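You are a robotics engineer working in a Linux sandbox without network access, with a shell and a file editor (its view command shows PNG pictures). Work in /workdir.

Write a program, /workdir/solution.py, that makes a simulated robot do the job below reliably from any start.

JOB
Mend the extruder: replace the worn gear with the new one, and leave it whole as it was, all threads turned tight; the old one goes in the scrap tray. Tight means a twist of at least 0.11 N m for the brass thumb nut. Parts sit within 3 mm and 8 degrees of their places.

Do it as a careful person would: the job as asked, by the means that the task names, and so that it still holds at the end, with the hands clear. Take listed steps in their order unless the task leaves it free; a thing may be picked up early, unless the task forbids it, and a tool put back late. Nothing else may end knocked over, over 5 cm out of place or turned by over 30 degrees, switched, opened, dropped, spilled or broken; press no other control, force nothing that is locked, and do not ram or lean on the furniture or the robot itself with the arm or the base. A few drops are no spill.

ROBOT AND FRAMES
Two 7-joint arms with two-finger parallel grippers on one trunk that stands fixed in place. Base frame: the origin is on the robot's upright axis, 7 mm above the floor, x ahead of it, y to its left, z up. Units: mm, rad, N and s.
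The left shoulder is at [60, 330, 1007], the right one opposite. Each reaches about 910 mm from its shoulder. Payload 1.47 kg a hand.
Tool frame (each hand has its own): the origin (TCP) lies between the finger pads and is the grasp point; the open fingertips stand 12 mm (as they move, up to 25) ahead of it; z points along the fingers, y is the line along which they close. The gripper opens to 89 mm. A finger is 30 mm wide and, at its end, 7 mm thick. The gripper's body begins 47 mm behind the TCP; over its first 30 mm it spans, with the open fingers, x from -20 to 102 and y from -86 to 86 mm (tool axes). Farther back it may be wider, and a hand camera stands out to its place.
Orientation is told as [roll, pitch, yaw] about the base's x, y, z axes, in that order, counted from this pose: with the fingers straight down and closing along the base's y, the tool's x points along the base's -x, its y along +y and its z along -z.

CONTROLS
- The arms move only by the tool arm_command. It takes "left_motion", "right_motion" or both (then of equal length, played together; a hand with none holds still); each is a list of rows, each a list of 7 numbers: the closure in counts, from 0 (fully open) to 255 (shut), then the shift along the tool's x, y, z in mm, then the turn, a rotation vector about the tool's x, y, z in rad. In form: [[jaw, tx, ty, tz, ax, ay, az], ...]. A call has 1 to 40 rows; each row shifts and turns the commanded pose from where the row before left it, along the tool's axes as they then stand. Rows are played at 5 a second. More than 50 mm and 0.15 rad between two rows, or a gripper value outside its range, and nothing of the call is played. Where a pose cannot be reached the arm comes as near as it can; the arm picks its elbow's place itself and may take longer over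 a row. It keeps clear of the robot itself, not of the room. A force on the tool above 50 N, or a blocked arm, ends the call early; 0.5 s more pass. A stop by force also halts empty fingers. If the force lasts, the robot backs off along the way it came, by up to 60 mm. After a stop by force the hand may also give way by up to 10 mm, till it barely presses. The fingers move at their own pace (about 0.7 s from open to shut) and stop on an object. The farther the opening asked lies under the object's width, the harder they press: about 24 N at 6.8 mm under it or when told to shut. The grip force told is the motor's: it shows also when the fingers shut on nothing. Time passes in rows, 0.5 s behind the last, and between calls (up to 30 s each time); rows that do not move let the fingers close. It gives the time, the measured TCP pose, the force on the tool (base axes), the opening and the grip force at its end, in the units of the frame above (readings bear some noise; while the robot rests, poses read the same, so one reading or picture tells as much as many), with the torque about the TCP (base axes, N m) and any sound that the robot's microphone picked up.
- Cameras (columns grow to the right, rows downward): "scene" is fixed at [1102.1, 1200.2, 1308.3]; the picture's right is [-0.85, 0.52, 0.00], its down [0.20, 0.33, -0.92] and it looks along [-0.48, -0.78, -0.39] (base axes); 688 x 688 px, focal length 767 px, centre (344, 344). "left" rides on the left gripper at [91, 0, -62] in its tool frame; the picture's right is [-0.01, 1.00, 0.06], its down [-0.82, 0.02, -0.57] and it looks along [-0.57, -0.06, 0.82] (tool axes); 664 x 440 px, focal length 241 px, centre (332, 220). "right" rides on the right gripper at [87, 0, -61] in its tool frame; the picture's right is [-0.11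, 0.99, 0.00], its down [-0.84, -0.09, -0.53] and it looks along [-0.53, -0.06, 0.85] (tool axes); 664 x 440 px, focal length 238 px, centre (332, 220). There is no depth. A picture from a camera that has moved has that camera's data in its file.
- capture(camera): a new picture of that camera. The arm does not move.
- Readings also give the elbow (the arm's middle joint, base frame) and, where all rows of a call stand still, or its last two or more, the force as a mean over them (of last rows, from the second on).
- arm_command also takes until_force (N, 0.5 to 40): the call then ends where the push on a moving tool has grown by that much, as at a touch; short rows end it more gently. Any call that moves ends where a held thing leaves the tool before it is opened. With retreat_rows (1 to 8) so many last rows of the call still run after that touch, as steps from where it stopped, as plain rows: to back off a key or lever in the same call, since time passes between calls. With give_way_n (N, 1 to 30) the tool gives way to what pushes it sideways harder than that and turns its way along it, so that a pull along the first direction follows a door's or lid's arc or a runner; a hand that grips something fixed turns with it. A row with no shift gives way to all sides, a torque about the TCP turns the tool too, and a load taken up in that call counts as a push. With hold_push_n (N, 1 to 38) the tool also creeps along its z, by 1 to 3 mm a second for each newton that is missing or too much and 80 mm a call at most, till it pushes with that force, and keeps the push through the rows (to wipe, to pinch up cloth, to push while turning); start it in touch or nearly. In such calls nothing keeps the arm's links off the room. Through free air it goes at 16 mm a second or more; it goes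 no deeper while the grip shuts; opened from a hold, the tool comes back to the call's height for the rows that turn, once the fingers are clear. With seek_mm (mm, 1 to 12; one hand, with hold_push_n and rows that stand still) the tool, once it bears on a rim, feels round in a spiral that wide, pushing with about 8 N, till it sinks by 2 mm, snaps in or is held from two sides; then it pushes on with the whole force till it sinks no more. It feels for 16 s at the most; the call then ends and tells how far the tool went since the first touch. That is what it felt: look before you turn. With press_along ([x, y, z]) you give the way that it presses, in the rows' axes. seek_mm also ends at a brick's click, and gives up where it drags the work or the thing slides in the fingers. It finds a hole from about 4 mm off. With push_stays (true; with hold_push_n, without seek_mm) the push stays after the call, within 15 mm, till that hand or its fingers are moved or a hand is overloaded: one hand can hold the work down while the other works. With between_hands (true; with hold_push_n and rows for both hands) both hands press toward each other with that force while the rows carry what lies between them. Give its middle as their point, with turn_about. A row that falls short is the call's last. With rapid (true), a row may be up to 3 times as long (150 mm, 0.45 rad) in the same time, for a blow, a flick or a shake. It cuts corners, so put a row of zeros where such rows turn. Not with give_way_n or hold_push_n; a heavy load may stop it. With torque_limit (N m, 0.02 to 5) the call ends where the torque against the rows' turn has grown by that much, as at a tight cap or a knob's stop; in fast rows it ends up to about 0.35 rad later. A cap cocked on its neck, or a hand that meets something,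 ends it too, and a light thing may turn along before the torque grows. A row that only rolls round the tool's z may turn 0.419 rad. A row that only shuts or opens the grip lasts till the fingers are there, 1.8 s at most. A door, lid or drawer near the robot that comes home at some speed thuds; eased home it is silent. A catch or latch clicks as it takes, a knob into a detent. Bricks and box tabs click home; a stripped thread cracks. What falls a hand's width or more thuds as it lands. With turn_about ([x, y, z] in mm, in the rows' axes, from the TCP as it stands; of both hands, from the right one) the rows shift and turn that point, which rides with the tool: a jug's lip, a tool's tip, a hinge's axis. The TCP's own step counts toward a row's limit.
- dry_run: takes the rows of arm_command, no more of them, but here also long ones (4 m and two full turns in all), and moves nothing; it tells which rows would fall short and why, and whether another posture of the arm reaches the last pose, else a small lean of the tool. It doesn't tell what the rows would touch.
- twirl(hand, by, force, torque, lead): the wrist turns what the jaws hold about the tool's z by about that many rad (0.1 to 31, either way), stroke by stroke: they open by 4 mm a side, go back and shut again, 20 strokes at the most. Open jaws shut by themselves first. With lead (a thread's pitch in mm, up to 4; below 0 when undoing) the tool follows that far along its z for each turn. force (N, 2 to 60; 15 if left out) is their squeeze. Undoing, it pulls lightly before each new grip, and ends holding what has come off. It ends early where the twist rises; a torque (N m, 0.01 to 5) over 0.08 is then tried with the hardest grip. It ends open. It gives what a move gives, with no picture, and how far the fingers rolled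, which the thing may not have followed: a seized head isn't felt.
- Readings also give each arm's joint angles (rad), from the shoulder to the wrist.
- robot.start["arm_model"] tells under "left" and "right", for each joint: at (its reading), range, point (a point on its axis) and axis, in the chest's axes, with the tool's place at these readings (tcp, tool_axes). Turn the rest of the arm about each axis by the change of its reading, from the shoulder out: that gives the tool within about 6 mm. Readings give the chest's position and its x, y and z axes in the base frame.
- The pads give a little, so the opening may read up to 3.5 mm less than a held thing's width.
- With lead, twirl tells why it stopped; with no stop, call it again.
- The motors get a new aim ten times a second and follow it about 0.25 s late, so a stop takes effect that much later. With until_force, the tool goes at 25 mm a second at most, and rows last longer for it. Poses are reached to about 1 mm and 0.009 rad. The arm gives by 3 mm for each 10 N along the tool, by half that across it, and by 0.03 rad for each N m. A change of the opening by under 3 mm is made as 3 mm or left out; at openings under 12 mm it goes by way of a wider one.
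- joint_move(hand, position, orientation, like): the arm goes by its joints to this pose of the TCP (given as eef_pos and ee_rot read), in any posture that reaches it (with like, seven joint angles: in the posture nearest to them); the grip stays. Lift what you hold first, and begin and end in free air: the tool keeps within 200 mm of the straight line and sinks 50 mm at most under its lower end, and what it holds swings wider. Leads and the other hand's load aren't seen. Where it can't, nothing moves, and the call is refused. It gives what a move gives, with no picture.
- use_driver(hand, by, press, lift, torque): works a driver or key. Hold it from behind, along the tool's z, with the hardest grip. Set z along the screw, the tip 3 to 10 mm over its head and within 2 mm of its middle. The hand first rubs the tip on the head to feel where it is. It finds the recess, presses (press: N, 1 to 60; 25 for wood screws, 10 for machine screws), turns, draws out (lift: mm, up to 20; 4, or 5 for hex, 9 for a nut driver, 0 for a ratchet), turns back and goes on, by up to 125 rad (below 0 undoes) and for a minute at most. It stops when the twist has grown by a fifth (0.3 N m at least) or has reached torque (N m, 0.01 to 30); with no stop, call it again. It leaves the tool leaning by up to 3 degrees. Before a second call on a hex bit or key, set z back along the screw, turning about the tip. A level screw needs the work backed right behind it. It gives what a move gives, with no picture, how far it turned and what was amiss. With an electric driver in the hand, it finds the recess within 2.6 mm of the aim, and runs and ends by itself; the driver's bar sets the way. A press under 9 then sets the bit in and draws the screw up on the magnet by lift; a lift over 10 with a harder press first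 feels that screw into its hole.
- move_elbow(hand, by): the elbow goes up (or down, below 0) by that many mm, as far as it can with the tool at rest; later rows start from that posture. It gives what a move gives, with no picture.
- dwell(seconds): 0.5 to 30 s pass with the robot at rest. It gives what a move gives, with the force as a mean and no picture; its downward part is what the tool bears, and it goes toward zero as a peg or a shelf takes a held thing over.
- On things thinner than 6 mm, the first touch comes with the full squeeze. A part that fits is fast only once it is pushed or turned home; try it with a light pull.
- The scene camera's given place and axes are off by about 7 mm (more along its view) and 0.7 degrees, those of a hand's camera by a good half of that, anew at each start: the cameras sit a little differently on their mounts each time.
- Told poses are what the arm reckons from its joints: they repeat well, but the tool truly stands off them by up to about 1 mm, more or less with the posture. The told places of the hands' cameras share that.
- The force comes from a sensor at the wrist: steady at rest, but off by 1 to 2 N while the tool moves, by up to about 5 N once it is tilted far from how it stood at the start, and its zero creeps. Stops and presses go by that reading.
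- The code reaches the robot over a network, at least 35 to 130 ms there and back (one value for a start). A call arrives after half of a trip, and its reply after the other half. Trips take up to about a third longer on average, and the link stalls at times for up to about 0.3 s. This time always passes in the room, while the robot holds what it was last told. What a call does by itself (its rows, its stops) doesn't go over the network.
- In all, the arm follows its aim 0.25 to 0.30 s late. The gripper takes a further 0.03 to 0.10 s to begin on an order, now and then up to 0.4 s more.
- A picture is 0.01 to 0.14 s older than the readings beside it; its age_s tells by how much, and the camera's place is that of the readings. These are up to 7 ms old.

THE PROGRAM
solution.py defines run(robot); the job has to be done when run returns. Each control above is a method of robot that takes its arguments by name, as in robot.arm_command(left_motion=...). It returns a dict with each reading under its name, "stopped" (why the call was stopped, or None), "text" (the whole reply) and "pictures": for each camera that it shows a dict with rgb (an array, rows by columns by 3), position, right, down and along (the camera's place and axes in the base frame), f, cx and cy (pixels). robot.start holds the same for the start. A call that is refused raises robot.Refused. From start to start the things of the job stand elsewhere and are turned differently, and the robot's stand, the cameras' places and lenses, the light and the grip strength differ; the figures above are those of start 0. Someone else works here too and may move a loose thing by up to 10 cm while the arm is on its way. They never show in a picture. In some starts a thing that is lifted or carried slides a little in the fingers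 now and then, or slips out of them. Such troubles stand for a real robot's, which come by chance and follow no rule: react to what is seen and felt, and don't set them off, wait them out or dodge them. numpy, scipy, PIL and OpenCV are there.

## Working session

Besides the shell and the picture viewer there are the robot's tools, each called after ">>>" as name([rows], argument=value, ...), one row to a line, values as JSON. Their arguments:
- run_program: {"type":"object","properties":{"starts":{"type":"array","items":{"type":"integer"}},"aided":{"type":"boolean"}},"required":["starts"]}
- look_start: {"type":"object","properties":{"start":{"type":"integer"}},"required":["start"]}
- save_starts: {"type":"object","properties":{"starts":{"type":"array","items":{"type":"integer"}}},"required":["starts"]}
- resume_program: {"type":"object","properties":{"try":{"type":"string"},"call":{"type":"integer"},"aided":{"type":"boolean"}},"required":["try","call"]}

Start 0 reads:
clock: 0.0
left_eef_pos: [308.6, 436.0, 1213.5]
left_ee_rot: [0.002, -0.002, 0.0]
left_ft_force: [-0.2, 0.0, -0.1]
left_moment: [0.0, -0.04, 0.0]
left_width: 88.8
left_grip_force: 0.1
left_joint angles: [-0.749, -0.572, 0.194, 1.82, 0.108, 1.881, 2.588]
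left_elbow: [-18.1, 243.9, 1280.9]
right_eef_pos: [319.0, 27.4, 1151.2]
right_ee_rot: [0.002, 0.0, 0.001]
right_ft_force: [0.0, -0.1, 0.1]
right_moment: [0.01, 0.0, 0.0]
right_width: 88.8
right_grip_force: 0.0
right_joint angles: [0.846, -0.086, 0.091, 1.606, 0.009, 1.62, -2.206]
right_elbow: [74.0, -306.9, 1303.1]
chest position: [0.1, -0.0, 1006.9]
chest axes: [[1.0, 0.0004, 0.0], [-0.0004, 1.0, 0.0], [0.0, 0.0, 1.0]]
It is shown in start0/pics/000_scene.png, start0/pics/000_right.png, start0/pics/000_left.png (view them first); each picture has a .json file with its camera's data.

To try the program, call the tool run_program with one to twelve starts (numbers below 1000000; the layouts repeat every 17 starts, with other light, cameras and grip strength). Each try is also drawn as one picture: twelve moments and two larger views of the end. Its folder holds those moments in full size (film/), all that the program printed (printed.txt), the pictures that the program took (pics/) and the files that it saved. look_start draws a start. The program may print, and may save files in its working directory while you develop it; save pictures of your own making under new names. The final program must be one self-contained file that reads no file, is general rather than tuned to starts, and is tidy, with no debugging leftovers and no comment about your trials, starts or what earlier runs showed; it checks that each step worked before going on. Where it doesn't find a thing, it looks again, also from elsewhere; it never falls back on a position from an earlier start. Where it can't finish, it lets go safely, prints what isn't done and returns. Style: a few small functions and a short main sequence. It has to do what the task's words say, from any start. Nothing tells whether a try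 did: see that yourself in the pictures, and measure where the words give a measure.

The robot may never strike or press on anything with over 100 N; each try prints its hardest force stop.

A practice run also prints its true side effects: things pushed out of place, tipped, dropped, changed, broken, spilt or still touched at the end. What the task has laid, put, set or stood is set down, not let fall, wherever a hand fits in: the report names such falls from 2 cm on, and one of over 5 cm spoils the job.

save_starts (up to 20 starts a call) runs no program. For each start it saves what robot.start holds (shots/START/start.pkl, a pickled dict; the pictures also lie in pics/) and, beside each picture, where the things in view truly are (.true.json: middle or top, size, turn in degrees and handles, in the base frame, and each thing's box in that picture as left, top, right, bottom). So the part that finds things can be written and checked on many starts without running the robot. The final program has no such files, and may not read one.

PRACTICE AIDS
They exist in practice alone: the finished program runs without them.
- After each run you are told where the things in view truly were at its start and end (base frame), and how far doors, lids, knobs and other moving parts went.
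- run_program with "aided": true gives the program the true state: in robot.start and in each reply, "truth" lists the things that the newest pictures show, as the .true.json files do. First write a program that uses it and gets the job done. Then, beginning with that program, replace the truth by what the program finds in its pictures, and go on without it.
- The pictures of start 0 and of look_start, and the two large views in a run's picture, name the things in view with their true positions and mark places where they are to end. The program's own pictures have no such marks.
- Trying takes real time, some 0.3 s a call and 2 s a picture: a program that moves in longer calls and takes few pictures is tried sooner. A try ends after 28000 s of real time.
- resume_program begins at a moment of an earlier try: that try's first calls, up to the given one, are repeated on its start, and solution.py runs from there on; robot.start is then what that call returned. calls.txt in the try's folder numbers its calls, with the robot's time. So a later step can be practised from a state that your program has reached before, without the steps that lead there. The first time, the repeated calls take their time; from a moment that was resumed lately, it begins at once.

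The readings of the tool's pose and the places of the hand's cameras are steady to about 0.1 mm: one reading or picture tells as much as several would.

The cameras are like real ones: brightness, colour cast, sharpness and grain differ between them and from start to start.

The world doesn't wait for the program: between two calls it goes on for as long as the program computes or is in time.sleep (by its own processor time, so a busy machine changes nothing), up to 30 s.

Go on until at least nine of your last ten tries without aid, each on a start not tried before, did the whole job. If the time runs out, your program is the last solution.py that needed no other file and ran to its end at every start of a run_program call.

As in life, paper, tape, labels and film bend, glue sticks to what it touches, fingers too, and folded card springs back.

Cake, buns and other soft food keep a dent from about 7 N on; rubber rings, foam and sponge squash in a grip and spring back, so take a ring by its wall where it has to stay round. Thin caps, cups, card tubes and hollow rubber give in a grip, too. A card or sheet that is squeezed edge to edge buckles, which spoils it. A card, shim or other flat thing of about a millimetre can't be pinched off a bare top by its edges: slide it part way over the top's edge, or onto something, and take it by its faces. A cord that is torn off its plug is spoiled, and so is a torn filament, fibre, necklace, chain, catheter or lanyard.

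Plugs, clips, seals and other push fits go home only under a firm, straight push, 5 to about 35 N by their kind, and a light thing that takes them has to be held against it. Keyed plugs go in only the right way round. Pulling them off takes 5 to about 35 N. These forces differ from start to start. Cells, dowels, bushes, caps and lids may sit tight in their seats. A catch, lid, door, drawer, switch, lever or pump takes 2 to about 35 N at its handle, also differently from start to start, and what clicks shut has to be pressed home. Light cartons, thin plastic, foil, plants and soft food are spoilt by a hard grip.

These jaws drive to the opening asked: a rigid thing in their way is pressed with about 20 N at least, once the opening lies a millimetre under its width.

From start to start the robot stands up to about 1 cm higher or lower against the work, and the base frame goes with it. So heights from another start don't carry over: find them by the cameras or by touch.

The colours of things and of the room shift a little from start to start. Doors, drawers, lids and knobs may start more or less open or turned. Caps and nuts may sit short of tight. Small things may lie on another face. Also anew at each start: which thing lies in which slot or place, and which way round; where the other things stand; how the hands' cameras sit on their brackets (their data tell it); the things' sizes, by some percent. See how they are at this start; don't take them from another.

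```bash
cd /workdir; ls -laR . | head -50; cat start0/pics/*.json; nproc; free -g; python3 -c "import cv2, scipy, numpy; print(cv2.__version__, scipy.__version__, numpy.__version__)"
```

```text
.:
total 16
drwxr-xr-x  4 agent agent 4096 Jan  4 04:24 .
drwxr-xr-x 22 root  root  4096 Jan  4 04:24 ..
drwxr-xr-x  2 agent agent 4096 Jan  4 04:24 pics
drwxr-xr-x  3 agent agent 4096 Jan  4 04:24 start0

./pics:
total 8
drwxr-xr-x 2 agent agent 4096 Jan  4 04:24 .
drwxr-xr-x 4 agent agent 4096 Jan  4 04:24 ..

./start0:
total 12
drwxr-xr-x 3 agent agent 4096 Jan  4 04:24 .
drwxr-xr-x 4 agent agent 4096 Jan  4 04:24 ..
drwxr-xr-x 2 agent agent 4096 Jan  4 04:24 pics

./start0/pics:
total 1484
drwxr-xr-x 2 agent agent   4096 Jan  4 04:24 .
drwxr-xr-x 3 agent agent   4096 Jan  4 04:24 ..
-rw-r--r-- 1 agent agent    196 Jan  1  1970 000_left.json
-rw-r--r-- 1 agent agent 433929 Jan  1  1970 000_left.png
-rw-r--r-- 1 agent agent    195 Jan  1  1970 000_right.json
-rw-r--r-- 1 agent agent 374819 Jan  1  1970 000_right.png
-rw-r--r-- 1 agent agent    196 Jan  1  1970 000_scene.json
-rw-r--r-- 1 agent agent 687790 Jan  1  1970 000_scene.png
{"position": [217.7, 436.5, 1273.7], "right": [0.0114, 0.9983, -0.0567], "down": [0.8192, 0.0232, 0.5731], "along": [0.5734, -0.053, -0.8175], "f": 241.4, "cx": 332.0, "cy": 220.0, "age_s": 0.019}{"position": [233.6, 27.6, 1211.5], "right": [0.1062, 0.9944, 0.0001], "down": [0.8445, -0.0902, 0.5278], "along": [0.5248, -0.056, -0.8494], "f": 237.7, "cx": 332.0, "cy": 220.0, "age_s": 0.028}{"position": [1102.1, 1200.2, 1308.3], "right": [-0.852, 0.5235, 0.0], "down": [0.2043, 0.3325, -0.9207], "along": [-0.482, -0.7844, -0.3903], "f": 766.8, "cx": 344.0, "cy": 344.0, "age_s": 0.093}2
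               total        used        free      shared  buff/cache   available
Mem:               3           0           3           0           0           3
Swap:              0           0           0
4.12.0 1.16.1 2.3.5
```

View /workdir/start0/pics/000_scene.png

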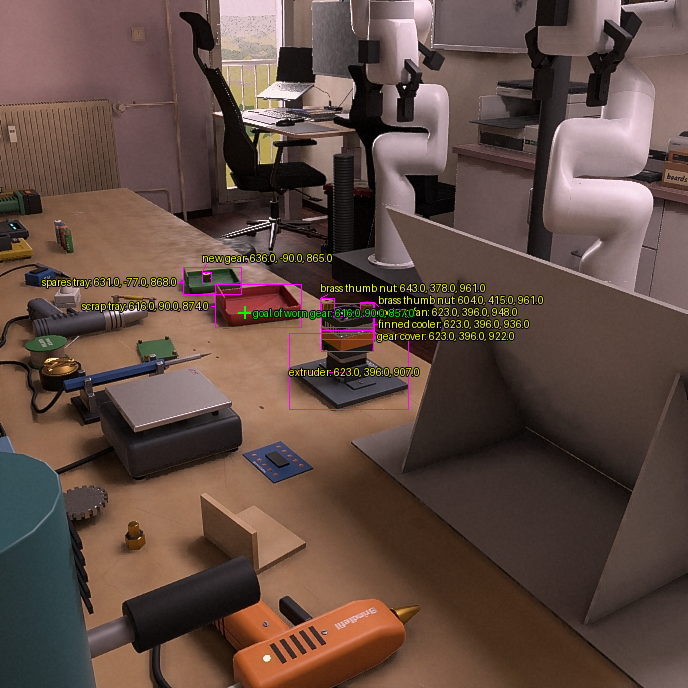

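View /workdir/start0/pics/000_right.png

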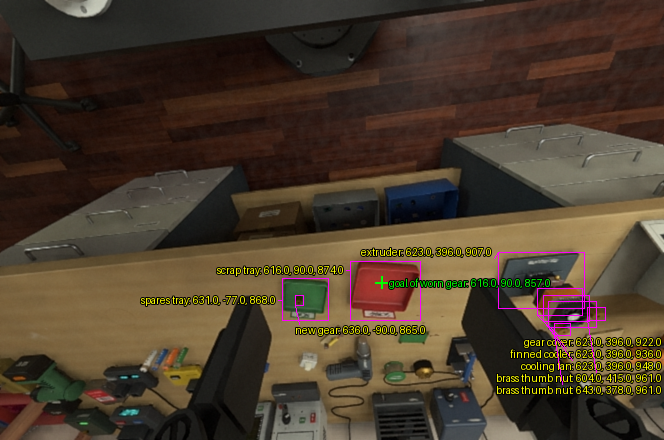

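View /workdir/start0/pics/000_left.png

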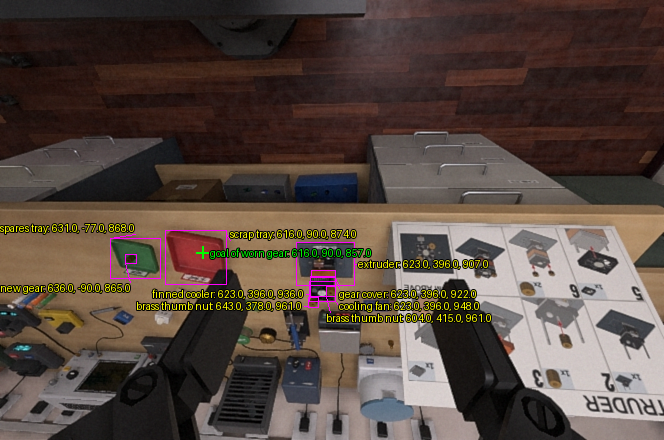

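>>> save_starts(starts=[0,1,2,3,4,5,6,7,8,9,10,11,12,13,14,15,16])

```text
shots/0: start.pkl, pics/000_scene.true.json, pics/000_right.true.json, pics/000_left.true.json
shots/1: start.pkl, pics/000_scene.true.json, pics/000_right.true.json, pics/000_left.true.json
shots/2: start.pkl, pics/000_scene.true.json, pics/000_right.true.json, pics/000_left.true.json
shots/3: start.pkl, pics/000_scene.true.json, pics/000_right.true.json, pics/000_left.true.json
shots/4: start.pkl, pics/000_scene.true.json, pics/000_right.true.json, pics/000_left.true.json
shots/5: start.pkl, 
shots/6: start.pkl, pics/000_scene.true.json, pics/000_right.true.json, pics/000_left.true.json
shots/7: start.pkl, pics/000_scene.true.json, pics/000_right.true.json, pics/000_left.true.json
shots/8: start.pkl, pics/000_scene.true.json, pics/000_right.true.json, pics/000_left.true.json
shots/9: start.pkl, pics/000_scene.true.json, pics/000_right.true.json, pics/000_left.true.json
shots/10: start.pkl, pics/000_scene.true.json, pics/000_right.true.json, pics/000_left.true.json
shots/11: start.pkl, pics/000_scene.true.json, pics/000_right.true.json, pics/000_left.true.json
shots/12: start.pkl, pics/000_scene.true.json, pics/000_right.true.json, pics/000_left.true.json
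shots/13: start.pkl, pics/000_scene.true.json, pics/000_right.true.json, pics/000_left.true.json
shots/14: start.pkl, pics/000_scene.true.json, pics/000_right.true.json, pics/000_left.true.json
shots/15: start.pkl, pics/000_scene.true.json, pics/000_right.true.json, pics/000_left.true.json
shots/16: start.pkl, pics/000_scene.true.json, pics/000_right.true.json, pics/000_left.true.json
```

```bash
cd /workdir; ls -R shots/0 shots/5; cat shots/0/pics/000_left.true.json; echo; python3 -c "
import pickle
s=pickle.load(open('shots/0/start.pkl','rb'))
for k,v in s.items():
    if k=='pictures':
        for c,p in v.items(): print(c,{a:(b.shape if hasattr(b,'shape') and b.ndim==3 else b) for a,b in p.items()})
    else: print(k,repr(v))
"
```

```text
shots/0:
pics
start.pkl

shots/0/pics:
000_left.json
000_left.png
000_left.true.json
000_right.json
000_right.png
000_right.true.json
000_scene.json
000_scene.png
000_scene.true.json

shots/5:
pics
start.pkl

shots/5/pics:
000_left.json
000_left.png
000_right.json
000_right.png
000_scene.json
000_scene.png
{"time_s": 0.0, "things": [{"name": "extruder", "centre": [623.0, 396.0, 907.0], "size": [130.0, 110.0, 107.0], "yaw": -89.0, "tilt": 0, "foot_top_z": [853.0, 960.0], "box": [296, 242, 354, 285]}, {"name": "new gear", "centre": [636.0, -90.0, 865.0], "size": [15.0, 15.0, 15.0], "yaw": -30.0, "tilt": 0, "foot_top_z": [857.0, 873.0], "box": [125, 254, 136, 263]}, {"name": "gear cover", "centre": [623.0, 396.0, 922.0], "size": [50.0, 50.0, 17.0], "yaw": -89.0, "tilt": 0, "foot_top_z": [913.0, 930.0], "box": [311, 270, 335, 277]}, {"name": "finned cooler", "centre": [623.0, 396.0, 936.0], "size": [50.0, 50.0, 12.0], "yaw": -89.0, "tilt": 0, "foot_top_z": [930.0, 942.0], "box": [310, 276, 335, 296]}, {"name": "cooling fan", "centre":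 [623.0, 396.0, 948.0], "size": [50.0, 50.0, 11.0], "yaw": -89.0, "tilt": 0, "foot_top_z": [942.0, 953.0], "box": [309, 281, 335, 301]}, {"name": "brass thumb nut", "centre": [604.0, 415.0, 961.0], "size": [17.0, 17.0, 13.0], "yaw": 116.0, "tilt": 0, "foot_top_z": [954.0, 967.0], "box": [326, 286, 335, 296]}, {"name": "brass thumb nut", "centre": [643.0, 378.0, 961.0], "size": [17.0, 17.0, 13.0], "yaw": 53.0, "tilt": 0, "foot_top_z": [954.0, 967.0], "box": [308, 297, 318, 307]}, {"name": "scrap tray", "top": [616.0, 90.0, 857.0], "size": [111.0, 111.0], "yaw": -101.0}, {"name": "scrap tray", "centre": [616.0, 90.0, 874.0], "size": [121.0, 121.0, 43.0], "yaw": -101.0, "tilt": 0, "foot_top_z": [853.0, 896.0], "box": [165, 230, 226, 284]}, {"name": "spares tray", "centre": [631.0, -77.0, 868.0], "size": [93.0, 93.0, 30.0], "yaw": -103.0, "tilt": 0, "foot_top_z": [853.0, 883.0], "box": [110, 238, 160, 278]}]}
stopped None
text 'clock: 0.0\nleft_eef_pos: [308.6, 436.0, 1213.5]\nleft_ee_rot: [0.002, -0.002, 0.0]\nleft_ft_force: [-0.2, 0.0, -0.1]\nleft_moment: [0.0, -0.04, 0.0]\nleft_width: 88.8\nleft_grip_force: 0.1\nleft_joint angles: [-0.749, -0.572, 0.194, 1.82, 0.108, 1.881, 2.588]\nleft_elbow: [-18.1, 243.9, 1280.9]\nright_eef_pos: [319.0, 27.4, 1151.2]\nright_ee_rot: [0.002, 0.0, 0.001]\nright_ft_force: [0.0, -0.1, 0.1]\nright_moment: [0.01, 0.0, 0.0]\nright_width: 88.8\nright_grip_force: 0.0\nright_joint angles: [0.846, -0.086, 0.091, 1.606, 0.009, 1.62, -2.206]\nright_elbow: [74.0, -306.9, 1303.1]\nchest position: [0.1, -0.0, 1006.9]\nchest axes: [[1.0, 0.0004, 0.0], [-0.0004, 1.0, 0.0], [0.0, 0.0, 1.0]]'
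clock 0.0
left_eef_pos [308.6, 436.0, 1213.5]
left_ee_rot [0.002, -0.002, 0.0]
left_ft_force [-0.2, 0.0, -0.1]
left_moment [0.0, -0.04, 0.0]
left_width 88.8
left_grip_force 0.1
left_joint angles [-0.749, -0.572, 0.194, 1.82, 0.108, 1.881, 2.588]
left_elbow [-18.1, 243.9, 1280.9]
right_eef_pos [319.0, 27.4, 1151.2]
right_ee_rot [0.002, 0.0, 0.001]
right_ft_force [0.0, -0.1, 0.1]
right_moment [0.01, 0.0, 0.0]
right_width 88.8
right_grip_force 0.0
right_joint angles [0.846, -0.086, 0.091, 1.606, 0.009, 1.62, -2.206]
right_elbow [74.0, -306.9, 1303.1]
chest position [0.1, -0.0, 1006.9]
chest axes [[1.0, 0.0004, 0.0], [-0.0004, 1.0, 0.0], [0.0, 0.0, 1.0]]
scene {'position': array([1102.1, 1200.2, 1308.3]), 'right': array([-0.852 ,  0.5235,  0.    ]), 'down': array([ 0.2043,  0.3325, -0.9207]), 'along': array([-0.482 , -0.7844, -0.3903]), 'f': 766.8, 'cx': 344.0, 'cy': 344.0, 'age_s': 0.093, 'rgb': (688, 688, 3)}
right {'position': array([ 233.6,   27.6, 1211.5]), 'right': array([1.062e-01, 9.944e-01, 1.000e-04]), 'down': array([ 0.8445, -0.0902,  0.5278]), 'along': array([ 0.5248, -0.056 , -0.8494]), 'f': 237.7, 'cx': 332.0, 'cy': 220.0, 'age_s': 0.028, 'rgb': (440, 664, 3)}
left {'position': array([ 217.7,  436.5, 1273.7]), 'right': array([ 0.0114,  0.9983, -0.0567]), 'down': array([0.8192, 0.0232, 0.5731]), 'along': array([ 0.5734, -0.053 , -0.8175]), 'f': 241.4, 'cx': 332.0, 'cy': 220.0, 'age_s': 0.019, 'rgb': (440, 664, 3)}
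arm_model {'left': {'at': [-0.74944, -0.57299, 0.19303, 1.82003, 0.10821, 1.88164, 2.58832], 'range': [[-3.05433, 3.05433], [-2.02458, 2.05949], [-3.05433, 3.05433], [-0.05236, 3.15905], [-3.05433, 3.05433], [-1.65806, 3.10669], [-3.05433, 3.05433]], 'point': [[60.0, 330.0, 0.0], [60.0, 330.0, 0.0], [-56.3, 221.8, 246.2], [-17.7, 243.9, 274.1], [243.8, 395.3, 453.0], [243.8, 395.3, 453.0], [308.6, 435.5, 356.3]], 'axis': [[0.0, 0.0, -1.0], [-0.6813, 0.732, 0.0], [0.3969, 0.3694, -0.8403], [-0.5507, 0.8282, 0.104], [-0.8096, -0.4995, -0.3084], [-0.5254, 0.8508, 0.0012], [-0.0017, -0.0025, 1.0]], 'slides': [False, False, False, False, False, False, False], 'tcp': [308.9, 435.8, 206.5], 'tool_axes': [[-1.0, 0.0001, -0.0017], [0.0001, 1.0, 0.0025], [0.0017, 0.0025, -1.0]]}, 'right': {'at': [0.84614, -0.08622, 0.09041, 1.60658, 0.0082, 1.62001, -2.20575], 'range': [[-3.05433, 3.05433], [-2.02458, 2.05949], [-3.05433, 3.05433], [-0.05236, 3.15905], [-3.05433, 3.05433], [-1.65806, 3.10669], [-3.05433, 3.05433]], 'point': [[60.0, -330.0, 0.0], [60.0, -330.0, 0.0], [43.3, -348.9, 291.9], [74.2, -306.8, 296.4], [274.1, -34.0, 391.0], [274.1, -34.0, 391.0], [319.2, 27.3, 294.1]], 'axis': [[0.0, 0.0, 1.0], [-0.7487, 0.6629, 0.0], [-0.0571, -0.0645, 0.9963], [-0.8053, 0.5928, -0.0078], [0.5918, 0.8046, 0.0502], [-0.8056, 0.5925, 0.0004], [0.0002, 0.0009, -1.0]], 'slides': [False, False, False, False, False, False, False], 'tcp': [319.2, 27.5, 144.3], 'tool_axes': [[-1.0, -0.0008, -0.0002], [-0.0008, 1.0, 0.0009], [0.0002, 0.0009, -1.0]]}}
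```

```bash
cd /workdir; mkdir -p dev out; cat > dev/overview.py <<'E'
import json,pickle,glob,numpy as np
from PIL import Image
for s in range(17):
    st=pickle.load(open(f'shots/{s}/start.pkl','rb'))
    T={}
    for f in glob.glob(f'shots/{s}/pics/*.true.json'):
        for t in json.load(open(f))['things']:
            if 'centre' in t: T[(t['name'],tuple(t['centre']))]=t
    print('---',s,st['left_eef_pos'],st['right_eef_pos'],st['left_ee_rot'],st['right_ee_rot'], st['chest position'],st['pictures']['scene']['position'])
    for k,t in sorted(T.items()): print('   ',t['name'],t['centre'],t['size'],t['yaw'],t['tilt'],t['foot_top_z'])
E
python3 dev/overview.py
```

```text
--- 0 [308.6, 436.0, 1213.5] [319.0, 27.4, 1151.2] [0.002, -0.002, 0.0] [0.002, 0.0, 0.001] [0.1, -0.0, 1006.9] [1102.1 1200.2 1308.3]
    brass thumb nut [604.0, 415.0, 961.0] [17.0, 17.0, 13.0] 116.0 0 [954.0, 967.0]
    brass thumb nut [643.0, 378.0, 961.0] [17.0, 17.0, 13.0] 53.0 0 [954.0, 967.0]
    cooling fan [623.0, 396.0, 948.0] [50.0, 50.0, 11.0] -89.0 0 [942.0, 953.0]
    extruder [623.0, 396.0, 907.0] [130.0, 110.0, 107.0] -89.0 0 [853.0, 960.0]
    finned cooler [623.0, 396.0, 936.0] [50.0, 50.0, 12.0] -89.0 0 [930.0, 942.0]
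    gear cover [623.0, 396.0, 922.0] [50.0, 50.0, 17.0] -89.0 0 [913.0, 930.0]
    new gear [636.0, -90.0, 865.0] [15.0, 15.0, 15.0] -30.0 0 [857.0, 873.0]
    scrap tray [616.0, 90.0, 874.0] [121.0, 121.0, 43.0] -101.0 0 [853.0, 896.0]
    spares tray [631.0, -77.0, 868.0] [93.0, 93.0, 30.0] -103.0 0 [853.0, 883.0]
--- 1 [307.2, 243.0, 1183.7] [320.8, 12.8, 1219.7] [0.0, 0.0, 0.0] [-0.002, -0.003, -0.002] [-0.1, -0.1, 1006.9] [-149.3 1496.5 1587.5]
    brass thumb nut [556.0, 262.0, 974.0] [17.0, 17.0, 13.0] -94.0 0 [968.0, 980.0]
    brass thumb nut [591.0, 221.0, 974.0] [17.0, 17.0, 13.0] 66.0 0 [968.0, 981.0]
    cooling fan [573.0, 242.0, 962.0] [50.0, 50.0, 11.0] -94.0 0 [957.0, 968.0]
    extruder [573.0, 242.0, 922.0] [129.0, 109.0, 106.0] -94.0 0 [869.0, 975.0]
    finned cooler [573.0, 242.0, 951.0] [50.0, 50.0, 12.0] -94.0 0 [945.0, 957.0]
    gear cover [573.0, 242.0, 936.0] [50.0, 50.0, 17.0] -94.0 0 [928.0, 945.0]
    new gear [583.0, -117.0, 880.0] [15.0, 15.0, 15.0] 140.0 0 [872.0, 888.0]
    scrap tray [568.0, 60.0, 889.0] [122.0, 122.0, 42.0] -96.0 0 [869.0, 910.0]
--- 2 [331.7, 208.0, 1194.4] [378.5, -101.9, 1206.9] [0.0, 0.0, 0.0] [0.002, -0.002, -0.002] [-0.0, -0.1, 1006.9] [1244.8 1056.4 1232.9]
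    brass thumb nut [685.0, 207.0, 969.0] [17.0, 17.0, 13.0] -96.0 0 [962.0, 975.0]
    brass thumb nut [718.0, 166.0, 969.0] [17.0, 17.0, 13.0] -34.0 0 [963.0, 976.0]
    cooling fan [701.0, 186.0, 957.0] [49.0, 49.0, 11.0] -96.0 0 [951.0, 962.0]
    extruder [701.0, 186.0, 917.0] [128.0, 108.0, 106.0] -96.0 0 [864.0, 970.0]
    finned cooler [701.0, 186.0, 946.0] [49.0, 49.0, 12.0] -96.0 0 [940.0, 952.0]
    gear cover [701.0, 186.0, 931.0] [49.0, 49.0, 17.0] -96.0 0 [923.0, 940.0]
    new gear [627.0, -235.0, 875.0] [15.0, 15.0, 15.0] -88.0 0 [868.0, 883.0]
    scrap tray [658.0, -53.0, 885.0] [112.0, 112.0, 43.0] -81.0 0 [864.0, 906.0]
    spares tray [641.0, -219.0, 878.0] [95.0, 95.0, 28.0] -92.0 0 [864.0, 892.0]
--- 3 [354.2, 168.0, 1189.4] [368.7, -131.7, 1197.4] [0.0, -0.002, 0.0] [0.0, 0.0, 0.0] [-0.1, 0.2, 1007.0] [5.0000e-01 8.9500e+02 1.5741e+03]
    brass thumb nut [606.0, 137.0, 974.0] [17.0, 17.0, 13.0] 142.0 0 [968.0, 980.0]
    brass thumb nut [632.0, 92.0, 973.0] [17.0, 17.0, 13.0] 151.0 0 [967.0, 980.0]
    cooling fan [619.0, 115.0, 961.0] [48.0, 48.0, 11.0] -105.0 0 [956.0, 967.0]
    extruder [619.0, 115.0, 922.0] [126.0, 107.0, 104.0] -105.0 0 [870.0, 974.0]
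    finned cooler [619.0, 115.0, 950.0] [48.0, 48.0, 12.0] -105.0 0 [944.0, 956.0]
    gear cover [619.0, 115.0, 936.0] [48.0, 48.0, 16.0] -105.0 0 [928.0, 944.0]
    new gear [543.0, -65.0, 881.0] [15.0, 15.0, 15.0] -125.0 0 [874.0, 889.0]
    scrap tray [599.0, -230.0, 891.0] [116.0, 116.0, 43.0] -86.0 0 [870.0, 913.0]
    spares tray [568.0, -48.0, 885.0] [97.0, 97.0, 30.0] -63.0 0 [870.0, 900.0]
--- 4 [314.4, 233.7, 1210.5] [384.3, -76.0, 1162.5] [0.0, 0.0, 0.0] [0.002, 0.0, 0.0] [0.0, 0.0, 1007.0] [ -50.8 1012.5 1290.6]
    brass thumb nut [599.0, 176.0, 965.0] [16.0, 16.0, 12.0] 104.0 0 [958.0, 971.0]
    brass thumb nut [635.0, 211.0, 965.0] [16.0, 16.0, 12.0] -73.0 0 [959.0, 971.0]
    cooling fan [617.0, 193.0, 953.0] [47.0, 47.0, 10.0] 180.0 0 [948.0, 958.0]
    extruder [617.0, 193.0, 915.0] [122.0, 103.0, 101.0] 180.0 0 [864.0, 965.0]
    finned cooler [617.0, 193.0, 942.0] [47.0, 47.0, 11.0] 180.0 0 [937.0, 948.0]
    gear cover [617.0, 193.0, 929.0] [47.0, 47.0, 16.0] 180.0 0 [921.0, 937.0]
    new gear [622.0, -88.0, 875.0] [14.0, 14.0, 15.0] -28.0 0 [868.0, 883.0]
    scrap tray [561.0, -288.0, 885.0] [121.0, 121.0, 42.0] -86.0 0 [864.0, 906.0]
    spares tray [620.0, -99.0, 878.0] [94.0, 94.0, 28.0] -87.0 0 [864.0, 892.0]
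--- 5 [357.1, 294.1, 1140.2] [458.0, -67.4, 1135.2] [0.0, 0.0, -0.002] [0.0, -0.004, 0.0] [-0.1, -0.1, 1007.0] [ -20.2 1178.5 1282.3]
--- 6 [331.0, 209.0, 1232.9] [384.3, -72.4, 1216.3] [-0.002, 0.0, 0.0] [0.0, 0.0, 0.0] [-0.0, -0.1, 1007.1] [ 856.5 1262.1 1261.1]
    brass thumb nut [551.0, 137.0, 964.0] [16.0, 16.0, 12.0] -57.0 0 [958.0, 970.0]
    brass thumb nut [601.0, 127.0, 965.0] [16.0, 16.0, 12.0] -94.0 0 [959.0, 971.0]
    cooling fan [576.0, 132.0, 953.0] [47.0, 47.0, 10.0] -57.0 0 [948.0, 958.0]
    extruder [576.0, 132.0, 914.0] [123.0, 104.0, 101.0] -57.0 0 [864.0, 965.0]
    finned cooler [576.0, 132.0, 942.0] [47.0, 47.0, 11.0] -57.0 0 [936.0, 948.0]
    gear cover [576.0, 132.0, 928.0] [47.0, 47.0, 16.0] -57.0 0 [920.0, 936.0]
    new gear [545.0, -54.0, 875.0] [14.0, 14.0, 15.0] -57.0 0 [868.0, 882.0]
    scrap tray [566.0, -225.0, 883.0] [127.0, 127.0, 39.0] -102.0 0 [864.0, 903.0]
    spares tray [537.0, -66.0, 879.0] [95.0, 95.0, 30.0] -81.0 0 [864.0, 893.0]
--- 7 [368.1, 281.8, 1138.0] [386.0, -65.0, 1131.1] [-0.002, -0.002, 0.002] [-0.001, 0.0, 0.0] [0.0, 0.1, 1006.9] [ 130.5 1133.9 1375.9]
    brass thumb nut [607.0, 182.0, 965.0] [16.0, 16.0, 12.0] -68.0 0 [959.0, 971.0]
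    brass thumb nut [654.0, 162.0, 966.0] [16.0, 16.0, 12.0] 19.0 0 [959.0, 972.0]
    cooling fan [630.0, 172.0, 953.0] [47.0, 47.0, 10.0] -68.0 0 [948.0, 959.0]
    extruder [630.0, 172.0, 915.0] [122.0, 104.0, 101.0] -68.0 0 [865.0, 966.0]
    finned cooler [630.0, 172.0, 943.0] [47.0, 47.0, 11.0] -68.0 0 [937.0, 948.0]
    gear cover [630.0, 172.0, 929.0] [47.0, 47.0, 16.0] -68.0 0 [921.0, 937.0]
    new gear [577.0, -51.0, 876.0] [14.0, 14.0, 15.0] -29.0 0 [868.0, 883.0]
    scrap tray [550.0, -247.0, 884.0] [123.0, 123.0, 38.0] -71.0 0 [864.0, 903.0]
    spares tray [596.0, -67.0, 879.0] [97.0, 97.0, 28.0] -118.0 0 [864.0, 893.0]
--- 8 [338.7, 196.4, 1150.3] [379.7, -95.8, 1186.6] [-0.003, 0.0, 0.002] [0.0, 0.0, 0.002] [0.0, -0.0, 1006.9] [ 945.4 1268.2 1269. ]
    brass thumb nut [607.0, 139.0, 959.0] [17.0, 17.0, 13.0] -145.0 0 [953.0, 965.0]
    brass thumb nut [616.0, 190.0, 959.0] [17.0, 17.0, 13.0] 111.0 0 [953.0, 966.0]
    cooling fan [612.0, 165.0, 947.0] [49.0, 49.0, 11.0] -145.0 0 [942.0, 953.0]
    extruder [612.0, 165.0, 908.0] [126.0, 107.0, 104.0] -145.0 0 [856.0, 960.0]
    finned cooler [612.0, 165.0, 936.0] [49.0, 49.0, 12.0] -145.0 0 [930.0, 942.0]
    gear cover [612.0, 165.0, 922.0] [49.0, 49.0, 17.0] -145.0 0 [914.0, 930.0]
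    new gear [572.0, -13.0, 867.0] [15.0, 15.0, 15.0] -118.0 0 [859.0, 874.0]
    scrap tray [557.0, -180.0, 874.0] [124.0, 124.0, 37.0] -83.0 0 [856.0, 893.0]
    spares tray [593.0, 1.0, 870.0] [98.0, 98.0, 28.0] -93.0 0 [856.0, 884.0]
--- 9 [436.1, 347.1, 1140.9] [385.9, -67.8, 1128.3] [0.0, -0.002, 0.002] [0.0, 0.0, 0.0] [0.0, 0.0, 1006.9] [1217.3 1107.6 1314.4]
    brass thumb nut [581.0, 186.0, 960.0] [17.0, 17.0, 13.0] -159.0 0 [953.0, 966.0]
    brass thumb nut [603.0, 234.0, 960.0] [17.0, 17.0, 13.0] -159.0 0 [953.0, 966.0]
    cooling fan [592.0, 210.0, 948.0] [50.0, 50.0, 11.0] -159.0 0 [942.0, 953.0]
    extruder [592.0, 210.0, 907.0] [129.0, 110.0, 107.0] -159.0 0 [854.0, 961.0]
    extruder leaflet [599.0, 694.0, 989.0] [429.0, 197.0, 271.0] -94.0 0 [854.0, 1124.0]
    finned cooler [592.0, 210.0, 936.0] [50.0, 50.0, 12.0] -159.0 0 [930.0, 942.0]
    gear cover [592.0, 210.0, 922.0] [50.0, 50.0, 17.0] -159.0 0 [914.0, 930.0]
    new gear [571.0, 7.0, 865.0] [15.0, 15.0, 15.0] -69.0 0 [858.0, 873.0]
    pasted board [721.0, 416.0, 856.0] [70.0, 50.0, 5.0] -56.0 0 [854.0, 859.0]Traceback (most recent call last):
  File "/workdir/dev/overview.py", line 10, in <module>
    for k,t in sorted(T.items()): print('   ',t['name'],t['centre'],t['size'],t['yaw'],t['tilt'],t['foot_top_z'])
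                                                                    ~^^^^^^^^
KeyError: 'size'
```

```bash
cd /workdir; python3 -c "
from PIL import Image
for part,rng in enumerate([range(0,6),range(6,12),range(12,17)]):
    W=Image.new('RGB',(664*2+440,440*3))
    for half in range(2):
        W=Image.new('RGB',(664*2+440,440*3))
        for i,s in enumerate(list(rng)[half*3:half*3+3]):
            W.paste(Image.open(f'shots/{s}/pics/000_right.png'),(0,440*i))
            W.paste(Image.open(f'shots/{s}/pics/000_left.png'),(664,440*i))
            W.paste(Image.open(f'shots/{s}/pics/000_scene.png').resize((440,440)),(1328,440*i))
        W.save(f'out/ov{part*2+half}.png')
"
```

```text
(no output)
```

```bash
cd /workdir; cat > dev/overview.py <<'E'
import json,pickle,glob,numpy as np
for s in range(9,17):
    st=pickle.load(open(f'shots/{s}/start.pkl','rb'))
    T={}
    for f in glob.glob(f'shots/{s}/pics/*.true.json'):
        for t in json.load(open(f))['things']:
            if 'centre' in t: T[(t['name'],tuple(t['centre']))]=t
    print('---',s,st['left_eef_pos'],st['right_eef_pos'],st['pictures']['scene']['position'])
    for k,t in sorted(T.items()):
        if t['name'] in ('finned cooler','gear cover'): continue
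        print('   ',t['name'],t['centre'],t.get('size'),t.get('yaw'),t.get('foot_top_z'))
E
python3 dev/overview.py | sed 's/\.0//g'
```

```text
--- 9 [436.1, 347.1, 1140.9] [385.9, -67.8, 1128.3] [1217.3 1107.6 1314.4]
    brass thumb nut [581, 186, 960] [17, 17, 13] -159 [953, 966]
    brass thumb nut [603, 234, 960] [17, 17, 13] -159 [953, 966]
    cooling fan [592, 210, 948] [50, 50, 11] -159 [942, 953]
    extruder [592, 210, 907] [129, 110, 107] -159 [854, 961]
    extruder leaflet [599, 694, 989] [429, 197, 271] -94 [854, 1124]
    new gear [571, 7, 865] [15, 15, 15] -69 [858, 873]
    pasted board [721, 416, 856] [70, 50, 5] -56 [854, 859]
    reflow hot plate start key [769, 272, 879] None None None
    scrap tray [537, -213, 873] [116, 116, 39] -140 [854, 893]
    sleeved wire on its holder [694, -179, 864] [80, 30, 20] -117 [854, 874]
    spares tray [576, -10, 868] [98, 98, 29] -106 [854, 883]
--- 10 [340.3, 314.2, 1163.1] [391.8, 11.4, 1167.7] [1029.1 1075.7 1369.5]
    brass thumb nut [491, 304, 964] [17, 17, 13] -9 [958, 970]
    brass thumb nut [513, 257, 963] [17, 17, 13] -168 [957, 969]
    cooling fan [502, 280, 951] [49, 49, 11] -110 [945, 956]
    extruder [502, 280, 911] [127, 107, 105] -110 [859, 963]
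    extruder leaflet [502, 643, 984] [397, 182, 251] -88 [859, 1109]
    new gear [601, -186, 870] [15, 15, 15] 167 [863, 878]
    scrap tray [575, -23, 879] [115, 115, 41] -110 [859, 900]
    spares tray [614, -204, 874] [94, 94, 30] -67 [859, 889]
--- 11 [289.6, 263.4, 1191.9] [391.2, -10, 1156.9] [ 914.8 1391.9 1306.2]
    brass thumb nut [620, 330, 969] [17, 17, 12] -173 [962, 975]
    brass thumb nut [665, 354, 969] [17, 17, 12] -74 [963, 975]
    cooling fan [642, 342, 957] [48, 48, 11] -18 [952, 962]
    extruder [642, 342, 918] [124, 105, 103] -18 [866, 969]
    new gear [663, 130, 878] [14, 14, 15] 5 [870, 885]
    scrap tray [700, -38, 888] [125, 125, 43] -128 [866, 910]
    spares tray [675, 129, 881] [97, 97, 30] -82 [866, 896]
--- 12 [340.7, 194.1, 1226.8] [381.7, -88, 1195.5] [1083.4 1068.3 1341.3]
    brass thumb nut [595, 71, 972] [17, 17, 12] -93 [966, 978]
    brass thumb nut [646, 68, 972] [17, 17, 12] 108 [966, 978]
    cooling fan [621, 69, 960] [48, 48, 10] -49 [955, 965]
    extruder [621, 69, 921] [124, 105, 102] -49 [870, 972]
    new gear [624, -247, 881] [14, 14, 15] -154 [874, 888]
    scrap tray [631, -90, 890] [115, 115, 41] -74 [870, 911]
    spares tray [627, -231, 884] [98, 98, 28] -72 [870, 898]
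--- 13 [340.8, 403.8, 1151.5] [391.2, -0.7, 1149.8] [  -6.4   10.2 1523.1]
    brass thumb nut [627, 289, 961] [17, 17, 13] -75 [954, 967]
    brass thumb nut [662, 329, 961] [17, 17, 13] -62 [954, 967]
    cooling fan [644, 309, 948] [49, 49, 11] -177 [943, 953]
    extruder [644, 309, 908] [128, 108, 105] -177 [855, 961]
    new gear [624, 128, 867] [15, 15, 15] 135 [859, 874]
    scrap tray [621, -94, 875] [124, 124, 39] -91 [855, 895]
    spares tray [649, 113, 869] [93, 93, 28] -58 [855, 883]
--- 14 [318, 228.4, 1149.7] [318.1, -38.6, 1167.1] [1107.3 1117.2 1314. ]
    brass thumb nut [541, 265, 961] [16, 16, 12] -125 [955, 967]
    brass thumb nut [550, 214, 962] [16, 16, 12] 126 [956, 968]
    cooling fan [546, 240, 950] [47, 47, 10] -125 [945, 955]
    extruder [546, 239, 911] [123, 104, 102] -125 [860, 962]
    new gear [572, 6, 872] [14, 14, 15] 75 [864, 879]
    scrap tray [568, -164, 880] [112, 112, 40] -104 [860, 900]
    spares tray [573, -15, 874] [99, 99, 28] -103 [860, 888]
--- 15 [324.4, 219.6, 1199.4] [319.9, -14.4, 1210.4] [1183.8  964.  1651.8]
    brass thumb nut [676, 290, 963] [16, 16, 12] 26 [957, 969]
    brass thumb nut [713, 255, 962] [16, 16, 12] -88 [956, 968]
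    cooling fan [694, 273, 951] [47, 47, 10] -88 [945, 956]
    extruder [694, 273, 912] [122, 104, 101] -88 [862, 963]
    new gear [640, 65, 873] [14, 14, 15] -102 [865, 880]
--- 16 [315.5, 230.9, 1147.3] [391.1, -10.9, 1183.2] [ -14.2    1.8 1504.4]
    brass thumb nut [625, 218, 960] [17, 17, 13] -37 [954, 966]
    brass thumb nut [677, 225, 960] [17, 17, 13] -37 [954, 966]
    cooling fan [651, 221, 948] [49, 49, 11] -37 [943, 954]
    extruder [651, 221, 909] [127, 107, 105] -37 [856, 961]
    new gear [568, -196, 868] [15, 15, 15] -71 [860, 875]
    scrap tray [577, -30, 876] [116, 116, 39] -110 [856, 895]
    spares tray [566, -179, 871] [93, 93, 29] -114 [856, 885]
```

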